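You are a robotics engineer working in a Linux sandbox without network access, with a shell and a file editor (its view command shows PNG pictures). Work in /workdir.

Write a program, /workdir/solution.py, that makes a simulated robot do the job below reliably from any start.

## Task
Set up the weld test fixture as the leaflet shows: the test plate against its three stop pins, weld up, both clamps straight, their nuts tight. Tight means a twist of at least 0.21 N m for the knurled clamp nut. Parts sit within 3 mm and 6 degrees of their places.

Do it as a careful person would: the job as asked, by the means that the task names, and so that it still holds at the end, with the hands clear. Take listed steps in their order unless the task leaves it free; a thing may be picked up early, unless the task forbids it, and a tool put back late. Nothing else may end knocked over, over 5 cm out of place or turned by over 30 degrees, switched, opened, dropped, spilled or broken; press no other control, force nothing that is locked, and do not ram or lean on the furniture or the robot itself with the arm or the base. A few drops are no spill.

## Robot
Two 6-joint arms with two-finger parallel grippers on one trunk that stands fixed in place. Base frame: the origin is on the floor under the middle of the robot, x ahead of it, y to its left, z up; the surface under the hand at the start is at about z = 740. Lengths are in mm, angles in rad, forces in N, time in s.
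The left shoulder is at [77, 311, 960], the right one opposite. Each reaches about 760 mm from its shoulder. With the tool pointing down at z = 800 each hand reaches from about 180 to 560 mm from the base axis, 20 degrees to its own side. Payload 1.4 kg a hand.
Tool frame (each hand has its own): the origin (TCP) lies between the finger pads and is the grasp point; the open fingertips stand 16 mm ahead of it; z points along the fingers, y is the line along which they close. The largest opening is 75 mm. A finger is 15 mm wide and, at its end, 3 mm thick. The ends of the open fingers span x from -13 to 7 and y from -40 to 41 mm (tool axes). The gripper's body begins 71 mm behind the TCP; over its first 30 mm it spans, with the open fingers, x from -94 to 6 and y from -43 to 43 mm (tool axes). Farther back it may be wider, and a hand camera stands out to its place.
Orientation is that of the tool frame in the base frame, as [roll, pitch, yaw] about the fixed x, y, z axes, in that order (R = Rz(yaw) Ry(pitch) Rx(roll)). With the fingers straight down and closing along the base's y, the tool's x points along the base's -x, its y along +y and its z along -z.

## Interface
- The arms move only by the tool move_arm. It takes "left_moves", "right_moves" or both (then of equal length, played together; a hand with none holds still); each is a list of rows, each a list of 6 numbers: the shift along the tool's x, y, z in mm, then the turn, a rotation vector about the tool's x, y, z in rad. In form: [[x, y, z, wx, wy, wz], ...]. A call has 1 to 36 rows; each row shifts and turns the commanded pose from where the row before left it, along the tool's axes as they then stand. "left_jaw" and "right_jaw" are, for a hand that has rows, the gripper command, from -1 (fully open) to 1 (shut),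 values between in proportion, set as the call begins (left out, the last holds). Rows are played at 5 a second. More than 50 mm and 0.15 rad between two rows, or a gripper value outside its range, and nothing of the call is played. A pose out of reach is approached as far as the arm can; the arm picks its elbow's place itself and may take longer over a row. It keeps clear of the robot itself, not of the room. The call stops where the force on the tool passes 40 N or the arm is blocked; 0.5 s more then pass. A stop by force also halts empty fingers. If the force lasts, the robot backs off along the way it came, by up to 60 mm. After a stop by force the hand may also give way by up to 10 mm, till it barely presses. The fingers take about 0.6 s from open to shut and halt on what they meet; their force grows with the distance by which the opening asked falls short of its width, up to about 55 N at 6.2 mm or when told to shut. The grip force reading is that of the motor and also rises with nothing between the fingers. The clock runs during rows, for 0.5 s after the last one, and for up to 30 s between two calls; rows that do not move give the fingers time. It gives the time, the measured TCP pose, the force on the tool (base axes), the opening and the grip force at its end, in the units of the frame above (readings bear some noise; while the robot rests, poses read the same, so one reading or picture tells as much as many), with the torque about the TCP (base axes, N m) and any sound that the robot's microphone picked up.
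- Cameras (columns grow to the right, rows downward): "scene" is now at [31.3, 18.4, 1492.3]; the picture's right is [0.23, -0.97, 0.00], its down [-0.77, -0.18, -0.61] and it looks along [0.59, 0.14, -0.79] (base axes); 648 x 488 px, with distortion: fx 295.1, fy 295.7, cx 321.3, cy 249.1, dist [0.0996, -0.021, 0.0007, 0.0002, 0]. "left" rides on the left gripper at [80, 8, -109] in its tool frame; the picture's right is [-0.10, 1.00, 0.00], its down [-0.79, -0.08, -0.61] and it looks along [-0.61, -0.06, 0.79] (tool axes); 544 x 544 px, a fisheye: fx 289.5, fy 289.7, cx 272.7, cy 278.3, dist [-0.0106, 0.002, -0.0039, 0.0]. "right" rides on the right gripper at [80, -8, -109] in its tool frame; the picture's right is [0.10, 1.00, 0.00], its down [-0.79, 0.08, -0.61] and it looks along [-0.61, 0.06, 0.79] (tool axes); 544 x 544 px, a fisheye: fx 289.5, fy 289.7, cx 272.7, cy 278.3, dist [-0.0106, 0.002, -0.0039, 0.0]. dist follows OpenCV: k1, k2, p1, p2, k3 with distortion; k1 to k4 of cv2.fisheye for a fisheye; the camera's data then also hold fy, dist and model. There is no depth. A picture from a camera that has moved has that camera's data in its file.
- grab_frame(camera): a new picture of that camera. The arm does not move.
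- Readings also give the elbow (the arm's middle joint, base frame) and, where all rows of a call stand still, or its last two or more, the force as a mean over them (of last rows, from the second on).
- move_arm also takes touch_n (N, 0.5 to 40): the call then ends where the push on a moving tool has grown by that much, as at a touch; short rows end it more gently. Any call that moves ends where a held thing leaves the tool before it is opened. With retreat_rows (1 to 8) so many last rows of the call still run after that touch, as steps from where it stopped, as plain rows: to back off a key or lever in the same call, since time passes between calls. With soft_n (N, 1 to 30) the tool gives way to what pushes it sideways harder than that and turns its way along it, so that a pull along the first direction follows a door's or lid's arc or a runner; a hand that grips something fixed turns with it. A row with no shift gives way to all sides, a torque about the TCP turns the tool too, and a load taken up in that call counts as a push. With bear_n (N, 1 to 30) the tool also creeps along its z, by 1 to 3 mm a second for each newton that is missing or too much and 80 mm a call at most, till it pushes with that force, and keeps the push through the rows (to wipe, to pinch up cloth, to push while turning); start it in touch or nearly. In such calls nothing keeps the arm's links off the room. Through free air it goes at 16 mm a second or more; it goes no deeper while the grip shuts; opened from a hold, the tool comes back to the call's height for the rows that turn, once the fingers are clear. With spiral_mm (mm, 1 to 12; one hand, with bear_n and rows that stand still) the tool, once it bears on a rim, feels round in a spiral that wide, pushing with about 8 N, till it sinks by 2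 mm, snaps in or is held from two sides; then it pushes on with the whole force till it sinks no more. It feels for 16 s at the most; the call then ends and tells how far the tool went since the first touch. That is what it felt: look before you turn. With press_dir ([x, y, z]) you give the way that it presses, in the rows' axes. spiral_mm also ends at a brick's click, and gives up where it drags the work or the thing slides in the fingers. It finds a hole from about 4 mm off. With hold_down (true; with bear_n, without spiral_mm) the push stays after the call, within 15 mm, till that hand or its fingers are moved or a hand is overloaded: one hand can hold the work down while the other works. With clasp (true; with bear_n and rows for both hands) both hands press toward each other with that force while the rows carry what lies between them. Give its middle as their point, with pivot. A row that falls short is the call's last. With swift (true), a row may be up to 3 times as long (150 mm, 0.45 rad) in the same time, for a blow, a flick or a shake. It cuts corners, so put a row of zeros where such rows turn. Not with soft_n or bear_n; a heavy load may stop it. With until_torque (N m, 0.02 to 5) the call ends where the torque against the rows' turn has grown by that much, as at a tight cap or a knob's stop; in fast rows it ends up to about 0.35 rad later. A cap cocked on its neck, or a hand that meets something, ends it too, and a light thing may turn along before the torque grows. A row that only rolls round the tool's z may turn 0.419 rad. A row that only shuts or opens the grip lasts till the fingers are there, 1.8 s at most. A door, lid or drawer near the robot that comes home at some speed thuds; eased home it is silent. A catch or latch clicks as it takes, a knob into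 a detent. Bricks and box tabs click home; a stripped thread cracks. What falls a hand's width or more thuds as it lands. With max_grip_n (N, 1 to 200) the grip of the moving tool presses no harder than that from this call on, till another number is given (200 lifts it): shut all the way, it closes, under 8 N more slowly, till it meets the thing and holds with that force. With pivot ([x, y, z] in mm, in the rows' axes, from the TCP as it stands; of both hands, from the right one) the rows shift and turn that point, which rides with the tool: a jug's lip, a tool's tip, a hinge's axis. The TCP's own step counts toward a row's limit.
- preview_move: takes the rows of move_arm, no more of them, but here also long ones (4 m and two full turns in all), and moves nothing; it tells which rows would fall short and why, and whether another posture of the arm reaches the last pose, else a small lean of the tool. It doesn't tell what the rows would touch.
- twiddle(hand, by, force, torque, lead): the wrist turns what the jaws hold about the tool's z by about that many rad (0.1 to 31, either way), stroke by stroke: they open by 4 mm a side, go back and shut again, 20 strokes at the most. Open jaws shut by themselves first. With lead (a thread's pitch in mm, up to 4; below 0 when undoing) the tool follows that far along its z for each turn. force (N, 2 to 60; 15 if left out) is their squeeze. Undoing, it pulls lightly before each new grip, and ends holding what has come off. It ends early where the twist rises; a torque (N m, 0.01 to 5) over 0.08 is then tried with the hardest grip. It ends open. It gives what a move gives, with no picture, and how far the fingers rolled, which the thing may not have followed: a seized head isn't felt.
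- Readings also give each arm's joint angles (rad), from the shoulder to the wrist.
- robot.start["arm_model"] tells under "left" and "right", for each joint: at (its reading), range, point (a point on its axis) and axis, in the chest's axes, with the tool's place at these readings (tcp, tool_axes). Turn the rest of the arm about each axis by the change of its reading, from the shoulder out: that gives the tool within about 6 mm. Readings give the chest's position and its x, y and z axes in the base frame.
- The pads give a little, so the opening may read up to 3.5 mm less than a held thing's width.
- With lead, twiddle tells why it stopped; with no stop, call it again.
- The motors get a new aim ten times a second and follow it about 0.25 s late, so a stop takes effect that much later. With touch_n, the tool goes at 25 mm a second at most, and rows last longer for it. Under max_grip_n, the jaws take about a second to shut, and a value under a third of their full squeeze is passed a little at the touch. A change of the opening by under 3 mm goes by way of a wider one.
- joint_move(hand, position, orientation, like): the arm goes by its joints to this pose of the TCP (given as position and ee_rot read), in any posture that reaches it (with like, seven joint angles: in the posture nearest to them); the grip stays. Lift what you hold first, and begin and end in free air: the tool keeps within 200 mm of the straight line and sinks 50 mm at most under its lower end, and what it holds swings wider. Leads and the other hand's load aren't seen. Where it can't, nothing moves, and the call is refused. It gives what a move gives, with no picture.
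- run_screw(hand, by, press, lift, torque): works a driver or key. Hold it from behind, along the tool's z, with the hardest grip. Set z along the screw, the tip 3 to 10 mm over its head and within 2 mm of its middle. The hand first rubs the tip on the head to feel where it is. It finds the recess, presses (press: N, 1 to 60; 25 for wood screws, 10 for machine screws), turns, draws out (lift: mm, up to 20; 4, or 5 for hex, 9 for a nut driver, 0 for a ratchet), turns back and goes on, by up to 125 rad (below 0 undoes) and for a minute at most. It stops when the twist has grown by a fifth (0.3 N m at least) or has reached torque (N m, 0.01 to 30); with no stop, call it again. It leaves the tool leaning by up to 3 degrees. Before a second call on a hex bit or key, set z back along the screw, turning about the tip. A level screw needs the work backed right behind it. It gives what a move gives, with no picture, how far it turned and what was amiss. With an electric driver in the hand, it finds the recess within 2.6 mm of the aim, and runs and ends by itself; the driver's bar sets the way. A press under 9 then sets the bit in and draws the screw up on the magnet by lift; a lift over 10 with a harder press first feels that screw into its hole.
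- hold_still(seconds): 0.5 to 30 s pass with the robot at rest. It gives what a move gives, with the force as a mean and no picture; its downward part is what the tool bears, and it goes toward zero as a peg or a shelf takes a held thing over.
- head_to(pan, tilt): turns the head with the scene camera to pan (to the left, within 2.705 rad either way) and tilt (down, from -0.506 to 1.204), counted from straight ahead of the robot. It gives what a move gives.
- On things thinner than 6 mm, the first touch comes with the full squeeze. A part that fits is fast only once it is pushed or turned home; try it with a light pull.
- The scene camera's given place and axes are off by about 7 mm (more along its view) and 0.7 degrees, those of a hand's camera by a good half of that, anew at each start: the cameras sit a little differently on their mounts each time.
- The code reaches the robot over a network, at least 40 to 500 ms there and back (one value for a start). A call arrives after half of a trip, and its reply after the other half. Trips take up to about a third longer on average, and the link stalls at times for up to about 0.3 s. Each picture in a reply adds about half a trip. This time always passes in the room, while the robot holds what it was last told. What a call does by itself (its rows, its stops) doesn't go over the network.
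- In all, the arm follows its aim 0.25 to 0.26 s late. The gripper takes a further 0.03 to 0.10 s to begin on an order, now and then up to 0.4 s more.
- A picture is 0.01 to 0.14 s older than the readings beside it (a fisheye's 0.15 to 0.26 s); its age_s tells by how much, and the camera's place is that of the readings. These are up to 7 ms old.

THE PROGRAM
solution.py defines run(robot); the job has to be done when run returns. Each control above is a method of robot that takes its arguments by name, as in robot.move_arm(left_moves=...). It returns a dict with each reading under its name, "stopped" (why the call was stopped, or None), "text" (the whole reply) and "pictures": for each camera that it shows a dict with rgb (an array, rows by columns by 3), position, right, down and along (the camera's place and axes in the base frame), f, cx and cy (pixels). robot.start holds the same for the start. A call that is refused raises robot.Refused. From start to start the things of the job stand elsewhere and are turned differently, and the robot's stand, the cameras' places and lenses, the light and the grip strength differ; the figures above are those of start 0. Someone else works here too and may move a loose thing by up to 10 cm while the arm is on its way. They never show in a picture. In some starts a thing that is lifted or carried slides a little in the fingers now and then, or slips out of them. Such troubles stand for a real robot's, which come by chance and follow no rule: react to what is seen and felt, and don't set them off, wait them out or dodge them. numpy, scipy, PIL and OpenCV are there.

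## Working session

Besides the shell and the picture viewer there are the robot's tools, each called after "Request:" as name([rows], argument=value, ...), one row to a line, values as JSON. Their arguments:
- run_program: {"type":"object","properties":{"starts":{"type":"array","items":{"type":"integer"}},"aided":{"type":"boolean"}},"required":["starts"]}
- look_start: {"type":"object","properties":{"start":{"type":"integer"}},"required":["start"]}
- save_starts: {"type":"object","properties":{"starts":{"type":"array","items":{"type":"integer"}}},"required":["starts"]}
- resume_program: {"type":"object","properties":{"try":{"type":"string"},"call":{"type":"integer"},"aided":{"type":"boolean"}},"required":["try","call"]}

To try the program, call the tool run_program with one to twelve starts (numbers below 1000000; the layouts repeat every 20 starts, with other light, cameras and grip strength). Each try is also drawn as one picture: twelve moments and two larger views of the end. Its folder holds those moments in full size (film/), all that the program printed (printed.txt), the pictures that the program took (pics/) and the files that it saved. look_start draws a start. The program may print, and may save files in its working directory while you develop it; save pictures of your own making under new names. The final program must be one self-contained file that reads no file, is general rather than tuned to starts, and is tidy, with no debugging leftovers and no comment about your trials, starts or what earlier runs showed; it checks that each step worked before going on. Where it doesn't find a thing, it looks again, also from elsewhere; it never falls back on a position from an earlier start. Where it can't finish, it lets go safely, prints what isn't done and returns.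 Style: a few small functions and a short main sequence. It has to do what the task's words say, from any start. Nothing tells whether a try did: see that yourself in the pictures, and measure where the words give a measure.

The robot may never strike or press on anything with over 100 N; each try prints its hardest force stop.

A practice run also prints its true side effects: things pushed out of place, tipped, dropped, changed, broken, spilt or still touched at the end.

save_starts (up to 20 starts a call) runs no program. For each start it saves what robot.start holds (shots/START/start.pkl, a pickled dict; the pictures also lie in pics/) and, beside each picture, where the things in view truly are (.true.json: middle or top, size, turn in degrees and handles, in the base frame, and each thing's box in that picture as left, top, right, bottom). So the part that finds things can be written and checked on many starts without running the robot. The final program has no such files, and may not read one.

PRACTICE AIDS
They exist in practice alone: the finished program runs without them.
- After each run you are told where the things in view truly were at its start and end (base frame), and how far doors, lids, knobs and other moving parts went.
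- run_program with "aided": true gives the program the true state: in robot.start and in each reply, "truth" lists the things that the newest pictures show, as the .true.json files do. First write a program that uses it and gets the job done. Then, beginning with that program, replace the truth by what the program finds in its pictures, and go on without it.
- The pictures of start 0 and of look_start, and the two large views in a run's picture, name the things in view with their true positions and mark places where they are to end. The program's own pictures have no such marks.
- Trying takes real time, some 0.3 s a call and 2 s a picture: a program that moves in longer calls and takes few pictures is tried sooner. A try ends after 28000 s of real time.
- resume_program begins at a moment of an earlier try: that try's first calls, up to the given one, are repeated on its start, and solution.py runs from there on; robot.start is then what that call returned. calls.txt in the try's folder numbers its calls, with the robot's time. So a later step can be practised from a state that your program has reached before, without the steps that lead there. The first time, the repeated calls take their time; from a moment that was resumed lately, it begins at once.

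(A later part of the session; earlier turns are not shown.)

```bash
cd /workdir && ls && wc -l src/*.py && cat src/a_geometry.py src/b_models.py
```

```text
build.py
dev
lg
old
pics
runs
shots
solution.py
src
start0
tmp
   93 src/a_geometry.py
  178 src/b_models.py
  162 src/c_vision.py
  255 src/d_arm.py
   98 src/e_finding.py
  157 src/f_cell.py
  102 src/g_survey.py
  132 src/h_planning.py
  188 src/i_handling.py
  236 src/j_steps.py
   97 src/k_main.py
 1698 total
"""Sets up the weld test fixture in the leaflet's order, guided by the hand cameras."""
import contextlib
import itertools

import cv2
import numpy as np
from scipy.ndimage import gaussian_filter1d, maximum_filter1d
from scipy.spatial.transform import Rotation

DEG = np.pi / 180
UP = np.array([0., 0., 1.])


class Trouble(Exception):
    """A step did not work."""


class Lost(Trouble):
    """A part is not where it was thought to be."""

    def __init__(self, part):
        super().__init__(f"the {part.kind} is not where it was")


# ---------------------------------------------------------------- rigid poses

def pose(R=np.eye(3), p=(0, 0, 0)):
    T = np.zeros(np.broadcast_shapes(np.shape(R)[:-2], np.shape(p)[:-1]) + (4, 4))
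    T[..., :3, :3], T[..., :3, 3], T[..., 3, 3] = R, p, 1
    return T


def inv(T):
    return pose(T[:3, :3].T, -T[:3, :3].T @ T[:3, 3])


def apply(T, points):
    return np.asarray(points, float) @ T[:3, :3].T + T[:3, 3]


def rot(vector):
    return cv2.Rodrigues(np.asarray(vector, float))[0]


def rotvec(R):
    return Rotation.from_matrix(R).as_rotvec()


def norm(v):
    return np.linalg.norm(v, axis=-1)


def unit(v):
    return v / (norm(v)[..., None] + 1e-12)


def wrap(angle, period=2 * np.pi):
    return (angle + period / 2) % period - period / 2


def flat(x=0., y=0., z=0., yaw=0.):
    return pose(rot(UP * yaw), (x, y, z))


def yaw_of(T):
    return np.arctan2(T[1, 0], T[0, 0])


def shifted(T, shift):
    return pose(T[..., :3, :3], T[..., :3, 3] + shift)


def turned(T, turn, about):
    R = rot(turn)
    return pose(R, about - R @ about) @ T


def nudged(T, twist):
    """T shifted and turned along its own axes."""
    return T @ pose(rot(twist[3:]), twist[:3])


def twist_between(A, B):
    D = inv(A) @ B
    return np.r_[D[:3, 3], rotvec(D[:3, :3])]


def aimed(point, heading, tilt):
    """Tool poses with level jaws whose fingers lean from straight down toward the heading."""
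    angles = np.stack(np.broadcast_arrays(heading, np.pi - tilt), -1)
    return pose(Rotation.from_euler("ZY", angles.reshape(-1, 2)).as_matrix().reshape(angles.shape[:-1] + (3, 3)), point)


# ---------------------------------------------------------------- shapes of things

COLOURS = dict(  # of level and of upright faces
    bench=((80, 96, 83), (80, 96, 83)), base=((90, 90, 90), (49, 55, 51)), hole=((32, 32, 32), (32, 32, 32)),
    label=((150, 147, 140), (150, 147, 140)), black=((47, 46, 45), (25, 26, 25)), slot=((12, 12, 12), (12, 12, 12)),
    steel=((100, 101, 100), (50, 58, 52)), stud=((75, 75, 75), (82, 83, 84)), wood=((155, 145, 131), (80, 82, 72)),
    bore=((70, 65, 57), (70, 65, 57)), brass=((110, 85, 40), (100, 77, 35)), blue=((56, 86, 131), (32, 44, 60)),
    rust=((99, 76, 64), (36, 31, 25)), red=((134, 50, 45), (52, 25, 20)), redbore=((45, 12, 9), (45, 12, 9)),
    weld=((78, 72, 70), (66, 60, 58)), yellow=((160, 132, 42), (104, 85, 28)), paper=((150, 150, 146), (150, 150, 146)),
    hand=((45, 45, 45), (28, 29, 28)))
PAINT = {name: 2 * i for i, name in enumerate(COLOURS)}
PALETTE = np.array(list(COLOURS.values()), float).reshape(-1, 3)


def circle(radius, x=0., y=0., sides=20):
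    angles = np.arange(sides) * 2 * np.pi / sides
    return np.c_[np.cos(angles), np.sin(angles)] * radius / np.sqrt(np.cos(np.pi / sides)) + (x, y)


def rectangle(x0, x1, y0, y1):
    return np.array([(x0, y0), (x1, y0), (x1, y1), (x0, y1)], float)


def at_height(outline, z):
    return np.c_[outline, np.full(len(outline), float(z))]


def along_edges(starts, ends, spacing):
    """Points spread along line segments, with their directions and segment numbers."""
    counts = np.maximum(np.round(norm(ends - starts) / spacing), 1).astype(int)
    which = np.repeat(np.arange(len(starts)), counts)
    share = np.concatenate([(np.arange(n) + .5) / n for n in counts])[:, None]
    return starts[which] + share * (ends - starts)[which], unit(ends - starts)[which], which


class Solid:
    """A convex solid spanned over rings of corners."""

    def __init__(self, rings, paint):
        rings, self.paint = np.array(rings, float), PAINT[paint]
        ahead, k = np.roll(rings, -1, 1), rings.shape[1]
        self.corners = rings.reshape(-1, 3)
        self.middle = (self.corners.min(0) + self.corners.max(0)) / 2
        self.radius = norm(self.corners - self.middle).max()
        low, high, low2, high2 = (a.reshape(-1, 3) for a in (rings[:-1], rings[1:], ahead[:-1], ahead[1:]))
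        anchors = np.r_[(low + high + low2 + high2) / 4, rings[[0, -1], 0]]
        normals = unit(np.r_[np.cross(high2 - low, high - low2),
                             [np.cross(r[1] - r[0], r[2] - r[1]) for r in rings[[0, -1]]]])
        self.normals = normals * np.sign(np.sum(normals * (anchors - self.corners.mean(0)), 1))[:, None]
        self.offsets = np.sum(self.normals * anchors, 1)
        sides, n = np.arange(len(low)), len(low)
        faces = np.r_[np.c_[np.r_[[n] * k, sides], np.r_[sides, [n + 1] * k]], np.c_[sides, sides // k * k + (sides - 1) % k]]
        self.points, self.directions, edge = along_edges(np.r_[self.corners, low], np.r_[ahead.reshape(-1, 3), high],
                                                         np.clip(self.radius / 12, 2., 6.))
        self.faces = faces[edge]
        self.sharp = (self.faces.max(1) >= n) | (k < 10)

    def edges(self, eye):
        """Points and directions of the outline and of the creases seen from the eye."""
        facing = (self.normals @ eye > self.offsets)[self.faces].sum(1)
        seen = (facing == 1) | ((facing == 2) & self.sharp)
        return self.points[seen], self.directions[seen]

    def hit(self, eye, rays, grow=0.):
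        """Distance at which each ray enters the solid, and the paint there."""
        depth, paint, to_middle = np.full(len(rays), np.inf), np.full(len(rays), self.paint), self.middle - eye
        near = to_middle @ to_middle - (rays @ to_middle) ** 2 < (self.radius + 2 * grow) ** 2
        slope = rays[near] @ self.normals.T + 1e-12
        reach = (self.offsets + grow - self.normals @ eye) / slope
        entries = np.where(slope < 0, reach, -np.inf)
        enter, leave = entries.max(1), np.where(slope > 0, reach, np.inf).min(1)
        depth[near] = np.where((enter < leave) & (enter > 0), enter, np.inf)
        paint[near] += entries[:, -2:].max(1) < enter
        return depth, paint

    def distance(self, points):
        return (points @ self.normals.T - self.offsets).max(-1)


def prism(outline, z0, z1, paint):
    return Solid([at_height(outline, z0), at_height(outline, z1)], paint)


def lathe(profile, paint, y=0., sides=20):
    return Solid([at_height(circle(radius, 0, y, sides), z) for radius, z in profile], paint)


def peg(radius, height, paint):
    return [lathe([(radius, 0), (radius, height - .7), (radius - .7, height)], paint),
            lathe([(3.8, -SHANK), (4.6, .8 - SHANK), (4.6, 0)], paint, sides=12)], []


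def patch(outline, z, paint):
    """A hole or label, drawn as a film on a level face."""
    film = prism(outline, z - .02, z + .02, paint)
    film.sharp[:] = False
    return film


class Body:
    """A thing made of solids and patches, with its pose T in the base frame."""

    def __init__(self, kind, solids, patches=(), T=None):
        self.kind, self.solids, self.patches, self.T = kind, list(solids), list(patches), T
        self.holder = None  # the rack or stand that it sits in

    def outline(self):
        return np.vstack([s.points[::len(s.points) // 25 + 1] for s in self.solids])

    def edges(self, eye):
        local = apply(inv(self.T), eye)
        points, directions = zip(*(s.edges(local) for s in self.solids + self.patches))
        return apply(self.T, np.vstack(points)), np.vstack(directions) @ self.T[:3, :3].T


BENCH_Z = 740.
BLOCK = 22.  # height of the fixture's base and of both racks; their frames lie in their top faces
SHANK = 12.
PEGS = ("button", "pin", "post")
ROUND = (*PEGS, "washer", "nut")
WIDTH = dict(button=18., pin=14., post=18., plate=50., clamp=22., washer=22.3, nut=32., shield=3.)
HOLES = dict(button=[(-9, -40), (12, 0), (-9, 40)], pin=[(32.3, -26), (32.3, 26), (-19, 62.3)],
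             post=[(0, -106), (0, 106)])
STUD_Y, STUD_TOP = 78., 66.
THREAD_TOP, PITCH = 54.6, 1.5  # where a nut's underside is when its thread takes
SLOT_X, RAIL_TOP = 70.6, 13.
RACK_HOLES = [(x, y) for y in (-25, 25) for x in (-63, -21, 21, 63)]


def bore(z, paint, radius=5.1, x=0., y=0.):
    return patch(circle(radius, x, y, 12), z, paint)


SHAPES = dict(
    fixture=([prism(rectangle(-70, 90, -130, 130), -21.6, 0, "base"),
              prism(rectangle(61.45, 79.6, -83.7, 83.7), 0, RAIL_TOP, "black"),
              *(lathe([(4.95, 0), (4.95, STUD_TOP - 1), (4, STUD_TOP)], "stud", y, 12) for y in (-STUD_Y, STUD_Y))],
             [*(bore(0, "hole", 5.05, *hole) for holes in HOLES.values() for hole in holes),
              patch(rectangle(-62, -47.85, -55.1, 55.1), .62, "label"),
              patch(rectangle(SLOT_X - 1.9, SLOT_X + 1.9, -75.5, 75.5), RAIL_TOP, "slot")]),
    rack=([prism(rectangle(-85, 85, -47, 47), -BLOCK, 0, "wood")], [bore(0, "bore", 5.1, *h) for h in RACK_HOLES]),
    stand=([prism(rectangle(-86, 86, -22, 22), -BLOCK, 0, "wood")], []),
    plate=([prism(rectangle(-55, 55, -25, 25), 0, 12, "rust"),
            Solid([at_height(rectangle(-5.5, 5.5, -25, 25), 12), at_height(rectangle(-2, 2, -23, 23), 15)], "weld")], []),
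    clamp=([prism([(-38, -11), (18, -11), (35, -5.2), (35, 5.2), (18, 11), (-38, 11)], 0, 12, "red")],
           [bore(z, "redbore", 5.7) for z in (0, 12)]),
    washer=([prism(circle(11.15), 0, 8, "steel")], [bore(z, "hole", 5.7) for z in (0, 8)]),
    nut=([lathe([(15.4, 6), (16.2, 6.8), (16.2, 19.2), (15.4, 20)], "black"), lathe([(9.3, 0), (10, .7), (10, 6)], "black")],
         [bore(z, "slot", 5.4) for z in (0, 20)]),
    shield=([prism(rectangle(-75, 75, -1.5, 1.5), 0, 75, "yellow")], []),
    leaflet=([Solid([at_height(rectangle(x, x + 2, -210, 210), z) for x, z in ((0, 0), (140, 265))], "paper")], []),
    trunk=([prism(rectangle(-200, 180, -460, 460), 800, 895, "hand")], []),
    button=peg(9, 14, "black"), pin=peg(7, 23, "brass"), post=peg(9, 26, "blue"))


def make(kind, T=None):
    return Body(kind, *SHAPES[kind], T)


FINGER = [(15.4, -3.6, 0., 2.65), (-1.1, -19.1, 0., 5.7), (-30., -51.7, 2.85, 19.7), (-56., -85., 3., 34.)]
PINCH = np.array([5., 0., 14.])  # between the finger corners that lie lowest when the tool leans forward


def fingers(opening, tip_paint="hand"):
    solids = []
    for side in (1, -1):
        rings = [at_height(rectangle(x, 6.5, side * (opening / 2 + inner), side * (opening / 2 + outer)), z)
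                 for z, x, inner, outer in FINGER]
        solids += [Solid([a, b], paint) for a, b, paint in zip(rings, rings[1:], (tip_paint, tip_paint, "hand"))]
    return solids


def beam(start, end, half):
    across = unit(np.cross(end - start, (.01, .02, 1)))
    ring = rectangle(-half, half, -half, half) @ np.array([across, np.cross(unit(end - start), across)])
    return Solid([start + ring, end + ring], "hand")
```

```bash
cd /workdir && cat src/c_vision.py
```

```text
# ---------------------------------------------------------------- fitting shapes to pictures

class View:
    """One picture with its lens and the camera's pose T."""

    def __init__(self, picture):
        self.rgb = picture["rgb"].astype(np.float32)
        self.focal = np.array([picture["f"], picture.get("fy", picture["f"])])
        self.centre = np.array([picture["cx"], picture["cy"]])
        self.fisheye = picture.get("model") == "fisheye"
        dist = list(picture.get("dist", [0] * 5))
        self.bend = (dist if self.fisheye else [dist[0], dist[1], dist[4]])[::-1] + [1]
        axes = np.array([picture["right"], picture["down"], picture["along"]]).T
        self.T = pose(rot(rotvec(axes)), picture["position"])
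        self.hands, self.anchored = [], False

    @property
    def eye(self):
        return self.T[:3, 3]

    def project(self, points):
        local = apply(inv(self.T), points)
        off = norm(local[..., :2]) + 1e-9
        t = np.arctan2(off, local[..., 2])
        t = np.minimum(t, 1.5) if self.fisheye else np.tan(np.minimum(t, 1.1))
        return local[..., :2] * (t * np.polyval(self.bend, t * t) / off)[..., None] * self.focal + self.centre

    def rays(self, pixels):
        bent = (np.asarray(pixels, float) - self.centre) / self.focal
        t = norm(bent)
        for _ in range(6):
            t = norm(bent) / np.polyval(self.bend, t * t)
        t = (t if self.fisheye else np.arctan(t))[..., None]
        return np.concatenate([unit(bent) * np.sin(t), np.cos(t)], -1) @ self.T[:3, :3].T

    def shows(self, pixels, border=4):
        inside = np.all((pixels > border) & (pixels < np.array(self.rgb.shape[1::-1]) - 1 - border), -1)
        return inside & (norm((pixels - self.centre) / self.focal) < (1.02 if self.fisheye else 9))

    def colours(self, pixels):
        return cv2.remap(self.rgb, pixels.astype(np.float32), None, cv2.INTER_CUBIC, borderMode=cv2.BORDER_REPLICATE)


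def cast(eye, rays, bodies):
    """Depth and paint of what each ray meets first."""
    depth, paint = np.full(len(rays), np.inf), np.full(len(rays), PAINT["bench"])
    for body in bodies:
        local_eye, local_rays = apply(inv(body.T), eye), rays @ body.T[:3, :3]
        for solid in body.solids + body.patches:
            reach, face = solid.hit(local_eye, local_rays, 1.5 if body.kind == "hand" else 0.)
            paint = np.where(reach < depth, face, paint)
            depth = np.minimum(depth, reach)
    return depth, paint


class Edges:
    """The visible edge points of some bodies, and how edge-like the picture is across each."""
    STEP = .5

    def __init__(self, view, bodies, scene, span):
        points, directions = map(np.vstack, zip(*(b.edges(view.eye) for b in bodies)))
        scene = list(dict.fromkeys([*bodies, *scene, *view.hands]))
        pixels, sight = view.project(points), points - view.eye
        keep = view.shows(pixels) & (cast(view.eye, unit(sight), scene)[0] > norm(sight) - 1.5)
        points, pixels = points[keep], pixels[keep]
        tangents = view.project(points + directions[keep]) - pixels
        normals = unit(tangents)[:, ::-1] * (1, -1)
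        before, after = (cast(view.eye, view.rays(pixels + s * normals), scene)[1] for s in (-1.2, 1.2))
        keep = (before != after) & (np.maximum(before, after) < PAINT["hand"])
        self.view, self.points, self.pixels, self.normals = view, points[keep], pixels[keep], normals[keep]
        self.before, self.after = before[keep], after[keep]
        self.weights = np.minimum(norm(tangents[keep]) / 1.2, 1) * np.where(self.before // 2 == self.after // 2, .4, 1)
        self.offsets = np.arange(-span, span + .1, self.STEP)
        self.score = self.strength = np.zeros((0, len(self.offsets)))
        if keep.any():
            self.rate()

    def rate(self):
        """Scores each offset by its contrast and by how well the colours on both sides fit."""
        offsets = np.arange(self.offsets[0] - 2, self.offsets[-1] + 2.1, self.STEP)
        line = self.pixels[:, None] + offsets[:, None] * self.normals[:, None]
        sideways = (self.normals[:, ::-1] * (1, -1))[:, None]
        profile = np.mean([self.view.colours(line + s * sideways) for s in (-1.5, -.5, .5, 1.5)], 0).clip(0)
        self.strength = norm(gaussian_filter1d(profile, 1.3, axis=1, order=1))[:, 4:-4] / self.STEP
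        logs, palette = np.log(profile + 10), np.log(PALETTE + 10)
        wanted = (palette[self.after] - palette[self.before])[:, None]
        miss = logs[:, 8:] - logs[:, :-8] - wanted
        tint, wanted_tint = (norm(v - v.mean(-1, keepdims=True)) for v in (miss, wanted))
        light = .3 + np.abs(wanted.mean(-1)) * np.where(miss.mean(-1) * wanted.mean(-1) > 0, 1.2, .3) + .4 * wanted_tint
        fit = np.exp(-.5 * (miss.mean(-1) / light) ** 2 - .5 * (tint / (.09 + .4 * wanted_tint + .06 * np.abs(wanted.mean(-1)))) ** 2)
        contrast = self.strength / (profile[:, 4:-4].mean(-1) + 40)
        peak = self.strength >= maximum_filter1d(self.strength, 5, axis=1)
        peak[:, [0, -1]] = False
        self.score = peak * fit * contrast ** 2 / (contrast ** 2 + .05 ** 2)

    def slopes(self, T):
        """How far each edge moves across itself for a twist along the axes of T."""
        moved = (apply(nudged(T, twist * 1e-4) @ inv(T), self.points) for twist in np.eye(6))
        return np.stack([np.sum((self.view.project(m) - self.pixels) * self.normals, 1) for m in moved], 1) * 1e4


def search(score, weights, offsets, slopes, centre, spread):
    """Coarse search for the twist that lays the most edge points on edges of the picture."""
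    random, rows = np.random.default_rng(0), np.arange(len(score))
    best, seeds = centre, centre[None]
    for scale in (1.2, .6, .3, .15, .07):
        blur = max(np.sqrt(np.mean(np.sum((slopes * spread) ** 2, 1))) * scale * .3, .7) / Edges.STEP
        field = np.max([np.roll(score, k, 1) * np.exp(-.5 * (k / blur) ** 2)
                        for k in range(-int(2.5 * blur), int(2.5 * blur) + 1)], 0)
        twists = seeds[random.integers(len(seeds), size=700)] + random.normal(size=(700, 6)) * spread * scale
        twists[0] = best
        columns = np.round((twists @ slopes.T - offsets[0]) / Edges.STEP).astype(int)
        merit = (field[rows, columns.clip(0, len(offsets) - 1)] * (columns >= 0) * (columns < len(offsets))) @ weights
        seeds = twists[np.argsort(.2 * np.sum(((twists - centre) / spread) ** 2, 1) - merit)[:8]]
        best = seeds[0]
    return best


def settle(score, strength, weights, offsets, slopes, twist, centre, spread):
    """Robust least squares on the nearest edges: the twist, its information and each point's agreement."""
    rows = np.arange(len(score))
    for width in (1.5, 1., .7, .5, .5):
        expected = slopes @ twist
        column = np.argmax(score * np.exp(-.5 * ((offsets - expected[:, None]) / (1.5 * width)) ** 2), 1)
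        column = column.clip(1, len(offsets) - 2)
        a, b, c = (strength[rows, column + k] for k in (-1, 0, 1))
        found = offsets[column] + Edges.STEP * np.clip((c - a) / (2 * np.maximum(2 * b - a - c, 1e-6)), -.5, .5)
        trust = weights * score[rows, column] / (1 + ((found - expected) / width) ** 2) ** 2 / .4 ** 2
        information = slopes.T @ (slopes * trust[:, None])
        twist = np.linalg.solve(information + np.diag(spread ** -2.), slopes.T @ (trust * found) + centre / spread ** 2)
    return twist, information, (np.abs(found - slopes @ twist) < 1.) & (score[rows, column] > .2)


class Fit:
    """Moves the bodies, or with of_camera the one view and its hand, until edges and pictures agree."""

    def __init__(self, views, bodies, scene, spread, of_camera=False, frame=None):
        movers = [views[0], *views[0].hands[:1]] if of_camera else bodies
        prior = frame = movers[-1].T if frame is None else frame
        links, spread = [inv(frame) @ m.T for m in movers], np.maximum(spread, 1e-5)
        self.share, self.count, self.information = 0., 0., np.zeros((6, 6))
        reach = np.max(spread[:3]) + np.max(spread[3:]) * (150 if of_camera else 30)
        nearest = max(min(norm(v.eye - frame[:3, 3]) for v in views), 100)
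        for first, span in ((True, int(np.clip(800 * reach / nearest, 5, 45))), (False, 4), (False, 3)):
            sets = [Edges(view, bodies, scene, span) for view in views]
            score, strength, weights = (np.concatenate([getattr(e, name) for e in sets])
                                        for name in ("score", "strength", "weights"))
            if len(weights) < 6:
                break
            slopes = np.vstack([e.slopes(frame) for e in sets]) * (-1 if of_camera else 1)
            centre, offsets = twist_between(frame, prior), sets[0].offsets
            twist = search(score, weights, offsets, slopes, centre, spread) if first else np.zeros(6)
            twist, self.information, agree = settle(score, strength, weights, offsets, slopes, twist, centre, spread)
            frame = nudged(frame, twist)
            for mover, link in zip(movers, links):
                mover.T = frame @ link
            self.count, self.share = weights @ agree, weights @ agree / weights.sum()
            #D self.sets, self.agree = sets, agree
        self.change = twist_between(prior, frame)
        #D fitted(self, views, bodies, of_camera)
```

```bash
cd /workdir && cat src/d_arm.py src/e_finding.py
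```

```text
# ---------------------------------------------------------------- arm kinematics

JOINT_RANGE = np.array([(-2.58, 3.02), (-1.53, 2.05), (.24, 3.05), (-1.53, 1.53), (.04, 3.10), (-2.05, 2.05)])
UPPER_ARM, FOREARM, ELBOW_STRAIGHT, WRIST_LINK = 264., 252.2, .2402, 74.
WRIST_TO_TOOL = np.array([44., 0., 166.4])
FLIP = np.diag([-1., 1, -1])


def forward(q, sign):
    """Tool poses, and the places of elbow, wrist pitch joint, wrist and wrist motor, for joint angles."""
    q = np.moveaxis(np.asarray(q), -1, 0)
    out = np.stack([np.cos(q[0]), -sign * np.sin(q[0]), 0 * q[0]], -1)
    pitch = q[1] + q[2] + q[3]

    def link(length, angle):
        return length * (np.sin(angle)[..., None] * out + np.cos(angle)[..., None] * UP)

    elbow = (60, 300 * sign, 960) + 20 * out + link(UPPER_ARM, q[1])
    knuckle = elbow + link(FOREARM, q[1] + q[2] - ELBOW_STRAIGHT)
    wrist = knuckle + link(WRIST_LINK, pitch)
    R = (Rotation.from_euler("ZYX", np.stack([-sign * q[0], pitch - np.pi, sign * (q[4] - np.pi / 2)], -1))
         * Rotation.from_rotvec(sign * q[5][..., None] * UP)).as_matrix() @ FLIP
    return pose(R, wrist + R @ WRIST_TO_TOOL), (elbow, knuckle, wrist, wrist + link(75, pitch - np.pi / 2))


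def inverse(T, sign, offsets=0.):
    """Joint angles for tool poses, and how far (rad) they stay from limits and full stretch."""
    R = T[..., :3, :3]
    wrist = T[..., :3, 3] - R @ WRIST_TO_TOOL - (60, 300 * sign, 960)
    heading = np.arctan2(wrist[..., 1], wrist[..., 0])
    rest = (Rotation.from_rotvec(-heading[..., None] * UP) * Rotation.from_matrix(R @ FLIP)).as_matrix()
    pitch = np.arctan2(rest[..., 0, 2], rest[..., 2, 2]) + np.pi
    swing, roll = -np.arcsin(rest[..., 1, 2].clip(-1, 1)), np.arctan2(rest[..., 1, 0], rest[..., 1, 1])
    x, z = norm(wrist[..., :2]) - 20 - WRIST_LINK * np.sin(pitch), wrist[..., 2] - WRIST_LINK * np.cos(pitch)
    cosine = (x * x + z * z - UPPER_ARM ** 2 - FOREARM ** 2) / (2 * UPPER_ARM * FOREARM)
    bend = np.arccos(cosine.clip(-1, 1))
    lift = np.arctan2(x, z) - np.arctan2(FOREARM * np.sin(bend), UPPER_ARM + FOREARM * np.cos(bend))
    elbow = bend + ELBOW_STRAIGHT
    q = np.stack([-sign * heading, lift, elbow, pitch - lift - elbow, sign * swing + np.pi / 2, sign * roll], -1) - offsets
    spare = np.minimum(q - JOINT_RANGE[:, 0], JOINT_RANGE[:, 1] - q) - (.1, .1, .3, .08, .15, .08)
    return q, spare.min(-1) - np.maximum(cosine - 1, 0) * 10


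class Calibration:
    """Kalman filter for how the true tool pose differs from the one that the motors report.

    Its state holds joint offsets, shift and lean of the arm's base, sag under weight, a tool offset, a drift that
    fades as the arm moves, and for the first joint, which no weight preloads, the backlash and where it stands in it.
    """
    OFFSET, SHIFT, LEAN, SAG, TOOL, DRIFT = (slice(*ends) for ends in itertools.pairwise((0, 6, 9, 11, 16, 22, 28)))
    BACKLASH, SLACK = 28, 29
    DRIFT_SIZE = np.array([.7, .7, .7, .002, .002, .002])

    def __init__(self, sign):
        self.sign, self.state = sign, np.zeros(30)
        self.state[self.SAG], self.state[self.BACKLASH] = (-.003, -.003, -.003, -.008, -.002), .0025
        self.cov = np.diag(np.r_[.015, .015, .015, .05, .03, .02, 10, 10, 8, .008, .008, .001, .003, .003, .004, .001,
                                 2, 2, 2.5, [.006] * 3, self.DRIFT_SIZE, .0006, .002] ** 2)

    def joint_errors(self, q, state):
        heights = forward(q + np.eye(7, 6, -1) * 1e-3, self.sign)[0][:, 2] @ (-44, 0, -110, 1)
        levers, sag = (heights[1:] - heights[0]) * 10, state[self.SAG]
        errors = state[self.OFFSET] + np.r_[state[self.SLACK], sag[:4] * levers[1:5], 0]
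        errors[4] += sag[4] * np.tanh(levers[4] / .05)
        return errors

    def base(self, state):
        """The base's shift is counted so that joint offsets cancel in the middle of the workspace."""
        middle = np.array([.2, .6, 1.4, .9, 1.57, .2])
        read, true = forward([middle, middle + state[self.OFFSET]], self.sign)[0][:, :3, 3]
        return turned(pose(p=state[self.SHIFT] + read - true), np.r_[state[self.LEAN], 0], read)

    def true_pose(self, reading, change=0.):
        state, q = self.state + change, inverse(reading, self.sign)[0]
        T = forward(q + self.joint_errors(q + state[self.OFFSET], state), self.sign)[0]
        return nudged(self.base(state) @ T, state[self.TOOL] + state[self.DRIFT])

    def joints_for(self, T):
        bare = inv(self.base(self.state)) @ T @ inv(nudged(np.eye(4), self.state[self.TOOL] + self.state[self.DRIFT]))
        return inverse(bare, self.sign, self.state[self.OFFSET])

    def commands_for(self, start, poses):
        """Commands that take up the backlash where the first joint must turn, and else rest in its middle."""
        commands, yaw = [], self.joints_for(start)[0][0]
        for q in self.joints_for(np.array(poses))[0]:
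            way = np.sign(q[0] - yaw) * (abs(q[0] - yaw) > .0007)
            yaw, links = q[0] if way else yaw, q + self.state[self.OFFSET]
            motors = links - self.joint_errors(links, self.state)
            motors[0] = q[0] + way * self.state[self.BACKLASH]
            commands.append(forward(motors, self.sign)[0])
        return commands

    def moved(self, distance, yaw_steps):
        keep = np.exp(-.02 - distance / 100)
        change, noise = np.eye(30), np.zeros(30)
        change[self.DRIFT] *= keep
        noise[self.DRIFT] = self.DRIFT_SIZE * np.sqrt(1 - keep ** 2)
        slack, backlash = self.state[[self.SLACK, self.BACKLASH]]
        noise[self.SLACK] = .0004
        for step in yaw_steps:
            slack -= step
            if abs(slack) > backlash:
                side, noise[self.SLACK] = (.2 * np.sign(step), .002) if abs(step) > .012 else (np.sign(slack), .0005)
                slack, change[self.SLACK] = side * backlash, side * change[self.BACKLASH]
        self.state, self.cov = change @ self.state, change @ self.cov @ change.T + np.diag(noise ** 2)
        self.state[self.SLACK] = slack

    def slopes(self, reading):
        T = self.true_pose(reading)
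        return np.stack([twist_between(T, self.true_pose(reading, d)) for d in np.eye(30) * 1e-4], 1) * 1e4

    def spread(self, reading):
        H = self.slopes(reading)
        return np.sqrt(np.diag(H @ self.cov @ H.T))

    def observe(self, reading, seen, information):
        H = self.slopes(reading)
        noise = np.linalg.inv(information + np.diag([1e-3] * 3 + [10] * 3)) + np.diag([.1] * 3 + [.0005] * 3) ** 2
        gain = self.cov @ H.T @ np.linalg.inv(H @ self.cov @ H.T + noise)
        self.state = self.state + gain @ twist_between(self.true_pose(reading), seen)
        self.cov = self.cov - gain @ H @ self.cov


# ---------------------------------------------------------------- one arm

STILL = [0.] * 6


def rows_between(A, B, step, turn, sign):
    """Rows for move_arm that lead straight from pose A to pose B, slowly where the elbow has much to do."""
    twist, elbow = twist_between(A, B), np.ptp(inverse(np.array([A, B]), sign)[0][:, 2])
    n = int(max(norm(twist[:3]) / step, 220 * elbow / step, norm(twist[3:]) / turn)) + 1
    return [(np.r_[rot(-twist[3:] * i / n) @ twist[:3], twist[3:]] / n).tolist() for i in range(n)]


def least_opening(part):
    return max(.7 * WIDTH[part.kind] - 4, .8)


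class Arm:
    """An arm with its gripper and camera. T is the best estimate of the true tool pose."""

    def __init__(self, robot, side):
        self.robot, self.side, self.sign = robot, side, 1 if side == "left" else -1
        self.calibration, self.shoulder = Calibration(self.sign), np.array([60, 300 * self.sign, 960])
        self.held = self.grip = self.other = None
        self.take(robot.start)
        self.estimate()
        self.command, self.free_moves, self.settled = self.reading, 0, True
        self.given_mount = self.mount = inv(self.reading) @ View(robot.start["pictures"][side]).T

    def take(self, reply):
        self.reading = pose(Rotation.from_euler("xyz", reply[self.side + "_ee_rot"]).as_matrix(),
                            reply[self.side + "_position"])
        self.force, self.torque = (np.array(reply[self.side + name]) for name in ("_ft_force", "_ft_torque"))
        self.opening, self.stopped = reply[self.side + "_grip_width"], reply["stopped"]

    def estimate(self):
        self.T = self.calibration.true_pose(self.reading)
        if self.held:
            self.held.T = self.T @ self.grip

    def carry(self, view):
        """Sets a view of this hand's camera where the arm now holds it."""
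        self.estimate()
        view.T, view.hands = self.T @ self.mount, [self.body(), self.other.body()]
        return view

    def load(self):
        return apply(self.grip, self.held.outline()) if self.held else None

    def play(self, rows, opening=None, **options):
        """Plays rows from the commanded pose on, and keeps track of that pose."""
        if opening is not None:
            options[self.side + "_jaw"] = float(np.clip(1 - opening / 37.5, -1, 1))
        for start in range(0, len(rows), 36):
            batch, before, self.settled = rows[start:start + 36], self.reading, False
            path = list(itertools.accumulate(np.array(batch), nudged, initial=self.command))
            self.take(self.robot.move_arm(**{self.side + "_moves": batch}, **options))
            self.command = self.reading if self.stopped else path[-1]
            yaws = inverse(np.array([before, *([] if self.stopped else path[1:-1]), self.reading]), self.sign)[0][:, 0]
            self.calibration.moved(sum(norm(row[:3]) + 150 * norm(row[3:]) for row in batch), np.diff(yaws))
            self.estimate()
            if self.stopped:
                self.free_moves = 0
                break
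        if self.held and self.opening < least_opening(self.held):
            part, self.held = self.held, None
            raise Lost(part)

    def move(self, *poses, step=30., turn=.13, wait=0, rest=0, free=True, **options):
        """Goes straight through true tool poses. In free air the reading corrects the remembered command."""
        aims = [self.command] + self.calibration.commands_for(self.T, poses)
        rows = [row for a, b in itertools.pairwise(aims) for row in rows_between(a, b, step, turn, self.sign)]
        self.play([STILL] * wait + rows + [STILL] * rest, **options)
        if free:
            self.free_moves += 1
            miss = twist_between(self.command, self.reading)
            self.command = nudged(self.command, miss * (.7 if norm(miss[:3]) > 7 else 1 / min(self.free_moves + 1, 15)))

    def follow(self, path):
        """Goes along closely spaced poses, skipping those that a row can span, and slows down at the end."""
        kept = [path[0]]
        for here, ahead in itertools.pairwise(path[1:]):
            twist = twist_between(kept[-1], ahead)
            if norm(twist[:3]) > 25 or norm(twist[3:]) > .11:
                kept.append(here)
        last = twist_between(kept[-1], path[-1])
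        self.move(*kept[1:], *(nudged(kept[-1], last * s) for s in (.65, 1)), rest=1)

    def reach(self, T, within=1., tries=3, **options):
        """Moves, then corrects until the soft joints have truly got there."""
        for _ in range(tries):
            self.move(T, **options)
            if norm((apply(self.T, PINCH) - apply(T, PINCH)) * (1, 1, .6)) < within or self.stopped:
                break

    def set_jaws(self, opening, rows=3, **options):
        self.play([STILL] * rows, opening, **options)

    def body(self, T=None):
        """The hand and forearm as solids, for hiding things in pictures and for keeping clear of them."""
        T = self.T if T is None else T
        elbow, knuckle, wrist, motor = (apply(inv(T), p) for p in forward(inverse(T, self.sign)[0], self.sign)[1])
        half = max(self.opening / 2 + 34, 45)
        lens, behind = apply(self.mount, [(0, 0, -.5), (0, 0, -22)])
        return Body("hand", [*fingers(self.opening), prism(rectangle(-94, 8, -half, half), -72, -52, "hand"),
                             prism(rectangle(-94, 6, -45, 45), -101, -72, "hand"),
                             prism(circle(33, -44, 0, 8), -200, -101, "hand"),
                             beam(lens - 2 * self.mount[:3, 2], behind, 11), beam(behind, np.array([-20., 0, -125]), 5),
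                             beam(elbow, knuckle, 40), beam(knuckle, wrist, 48),
                             beam(wrist, 1.45 * motor - .45 * wrist, 40)], T=T)

    def spheres(self, tools, opening):
        """Centres (for each tool pose), radii and wanted clearances of spheres that cover the hand and forearm."""
        rows = []
        for z in (14, 9, 4, -2, -9, -17, -26, -36, -46, -56):
            far, inner, outer = (np.interp(-z, [-f[0] for f in FINGER], [f[i] for f in FINGER]) for i in (1, 2, 3))
            r = min((outer - inner) / 2, 6)
            rows += [(x, side * (opening / 2 + y), z, r) for side in (1, -1)
                     for x in np.linspace(far + r, 6.5 - r, int((6.5 - far) / (5 + r)) + 2)
                     for y in np.linspace(inner + r, outer - r, int((outer - inner) / 12.1) + 1)]
        half = max(opening / 2 + 24, 35)
        rows += [(x, y, -62, 11) for x in np.linspace(-84, -2, 6) for y in np.linspace(-half, half, 8)]
        rows += [(x, y, -86, 16) for x in np.linspace(-79, -9, 4) for y in np.linspace(-30, 30, 4)]
        rows += [(-44, 0, z, 33) for z in (-115, -140, -166)]
        camera = apply(self.mount, list(itertools.product((-5.5, 5.5), (-5.5, 5.5), (-4, -15))))
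        rows += [(*c, 5.5) for c in camera] + [(*c, 7) for c in np.linspace(camera.mean(0), (-20, 0, -125), 10)]
        rows = np.array(rows)
        elbow, knuckle, wrist, motor = forward(inverse(tools, self.sign)[0], self.sign)[1]
        links = np.stack([motor, knuckle, (knuckle + wrist) / 2, .75 * knuckle + .25 * elbow, (knuckle + elbow) / 2], 1)
        centres = np.concatenate([rows[:, :3] @ tools[:, :3, :3].transpose(0, 2, 1) + tools[:, None, :3, 3], links], 1)
        return centres, np.r_[rows[:, 3], [48] * 5], np.r_[np.minimum(1 + .08 * (14 - rows[:, 2]), 10), [15] * 5]


# ---------------------------------------------------------------- finding things

def in_work_area(points):
    return (np.abs(points[..., 0] - 530) < 290) & (np.abs(points[..., 1]) < 600)


def surface_points(view, rays, depth):
    return view.eye + rays * np.minimum(depth, (BENCH_Z - view.eye[2]) / np.minimum(rays[:, 2], -1e-3))[:, None]


class Evidence:
    """For each paint, how much better it explains each pixel than the known scene does."""

    def __init__(self, view, scene):
        self.view, self.scene, self.stride = view, [*scene, *view.hands], 2 if view.fisheye else 1
        rgb = (cv2.GaussianBlur(view.rgb, (3, 3), 0) if view.fisheye else view.rgb)[::self.stride, ::self.stride]
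        shape = rgb.shape[:2]
        pixels = np.stack(np.mgrid[:shape[0], :shape[1]][::-1], -1).reshape(-1, 2) * self.stride
        rays = view.rays(pixels)
        depth, paint = cast(view.eye, rays, self.scene)
        points = surface_points(view, rays, depth)
        usable = view.shows(pixels) & (paint < PAINT["hand"])
        area = usable & in_work_area(points)
        self.rays, self.points = rays.reshape(*shape, 3), points.reshape(*shape, 3)
        self.depth, self.usable, self.area, paint = (a.reshape(shape) for a in (depth, usable, area, paint))
        bench = rgb[self.area & (paint == PAINT["bench"])]
        self.logs = np.log(rgb * PALETTE[PAINT["bench"]] / (np.median(bench, 0) + 1 if len(bench) else 80) + 8)
        self.known = np.maximum(self.likelihood(PAINT["bench"]), -.5)
        for p in np.unique(paint):
            near = cv2.dilate((paint == p).astype(np.uint8), np.ones((3, 3))) > 0
            self.known[near] = np.maximum(self.known[near], self.likelihood(p, near))
        self.maps = {}

    def likelihood(self, paint, where=slice(None)):
        wanted = np.log(PALETTE[paint] + 8)
        miss = self.logs[where] - wanted
        light = miss.mean(-1)
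        tint = .06 + .18 * norm(wanted - wanted.mean())
        shade = np.where(light < 0, .9 if paint == PAINT["bench"] else .45, .33)
        return -.5 * (light / shade) ** 2 - .5 * (norm(miss - light[..., None]) / tint) ** 2 - 2 * np.log(tint)

    def gain(self, paint):
        if paint not in self.maps:
            self.maps[paint] = (np.tanh((self.likelihood(paint) - self.known) / 3) * self.usable).astype(np.float32)
        return self.maps[paint]

    def match(self, body, slack):
        """Best total and mean gain of the body's picture within some mm of its pose, and that pose."""
        corners = apply(body.T, np.vstack([s.corners for s in body.solids]))
        middle = corners.mean(0)
        pad = int(slack * self.view.focal[0] / norm(middle - self.view.eye) / self.stride) + 1
        pixels = self.view.project(corners) / self.stride
        (x0, y0), (x1, y1) = np.clip([pixels.min(0), pixels.max(0) + 2], pad, np.array(self.depth.shape[::-1]) - pad).astype(int)
        if x1 <= x0 or y1 <= y0:
            return 0., 0., body.T
        depth, paint = (a.reshape(y1 - y0, -1) for a in cast(self.view.eye, self.rays[y0:y1, x0:x1].reshape(-1, 3), [body]))
        seen = depth < self.depth[y0:y1, x0:x1]
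        total = np.zeros((2 * pad + 1, 2 * pad + 1))
        for p in np.unique(paint[seen]):
            total += cv2.matchTemplate(self.gain(p)[y0 - pad:y1 + pad, x0 - pad:x1 + pad],
                                       (seen & (paint == p)).astype(np.float32), cv2.TM_CCORR)
        shift = (np.array(np.unravel_index(total.argmax(), total.shape))[::-1] - pad) * self.stride
        ray = self.view.rays(self.view.project(middle) + shift)
        found = self.view.eye + ray * (middle[2] - self.view.eye[2]) / min(ray[2], -.05)
        return total.max(), total.max() / max(seen.sum(), 1), shifted(body.T, (found - middle) * (1, 1, 0))

    def spots(self, body, count):
        """Places on the known surfaces where the body's main colour gathers."""
        solid = body.solids[0]
        scale = self.view.focal[0] / np.median(norm(self.points[self.area] - self.view.eye)) / self.stride
        heat = np.maximum(self.gain(solid.paint), self.gain(solid.paint + 1)).clip(0) * self.area
        size = max(.35 * solid.radius * scale, 1.2)
        heat = cv2.GaussianBlur(heat, (0, 0), size) - cv2.GaussianBlur(np.maximum(heat, self.known < 3), (0, 0), 3 * size)
        for _ in range(count):
            y, x = np.unravel_index(heat.argmax(), heat.shape)
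            if heat[y, x] > .04:
                yield self.points[y, x]
            cv2.circle(heat, (int(x), int(y)), int(3 * size) + 1, 0., -1)

    def find(self, body, rests):
        """Looks for the body, in any of some resting poses, all over the picture; gives the best quality and pose."""
        rough, results, before = [], [(0., None)], body.T
        for spot in self.spots(body, 10):
            matches = []
            for rest in rests:
                middle, ray = apply(rest, body.solids[0].middle), unit(spot - self.view.eye)
                body.T = shifted(rest, spot + (ray * middle[2] / ray[2] - middle) * (1, 1, 0))
                matches.append(self.match(body, 4 + .3 * body.solids[0].radius))
            rough.append(max(matches, key=lambda m: m[0]))
        for _, _, body.T in sorted(rough, key=lambda m: -m[1])[:4]:
            fit = Fit([self.view], [body], self.scene, np.array([3, 3, 0, 0, 0, .08]), frame=pose(p=body.T[:3, 3]))
            if fit.count > 4 and in_work_area(body.T[:3, 3]):
                results.append((self.match(body, 1)[1] * fit.share, body.T))
        body.T = before
        #D note("  find", body.kind, [("%.2f" % q, T[:2, 3].round()) for q, T in results[1:]])
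        return max(results, key=lambda r: r[0])
```

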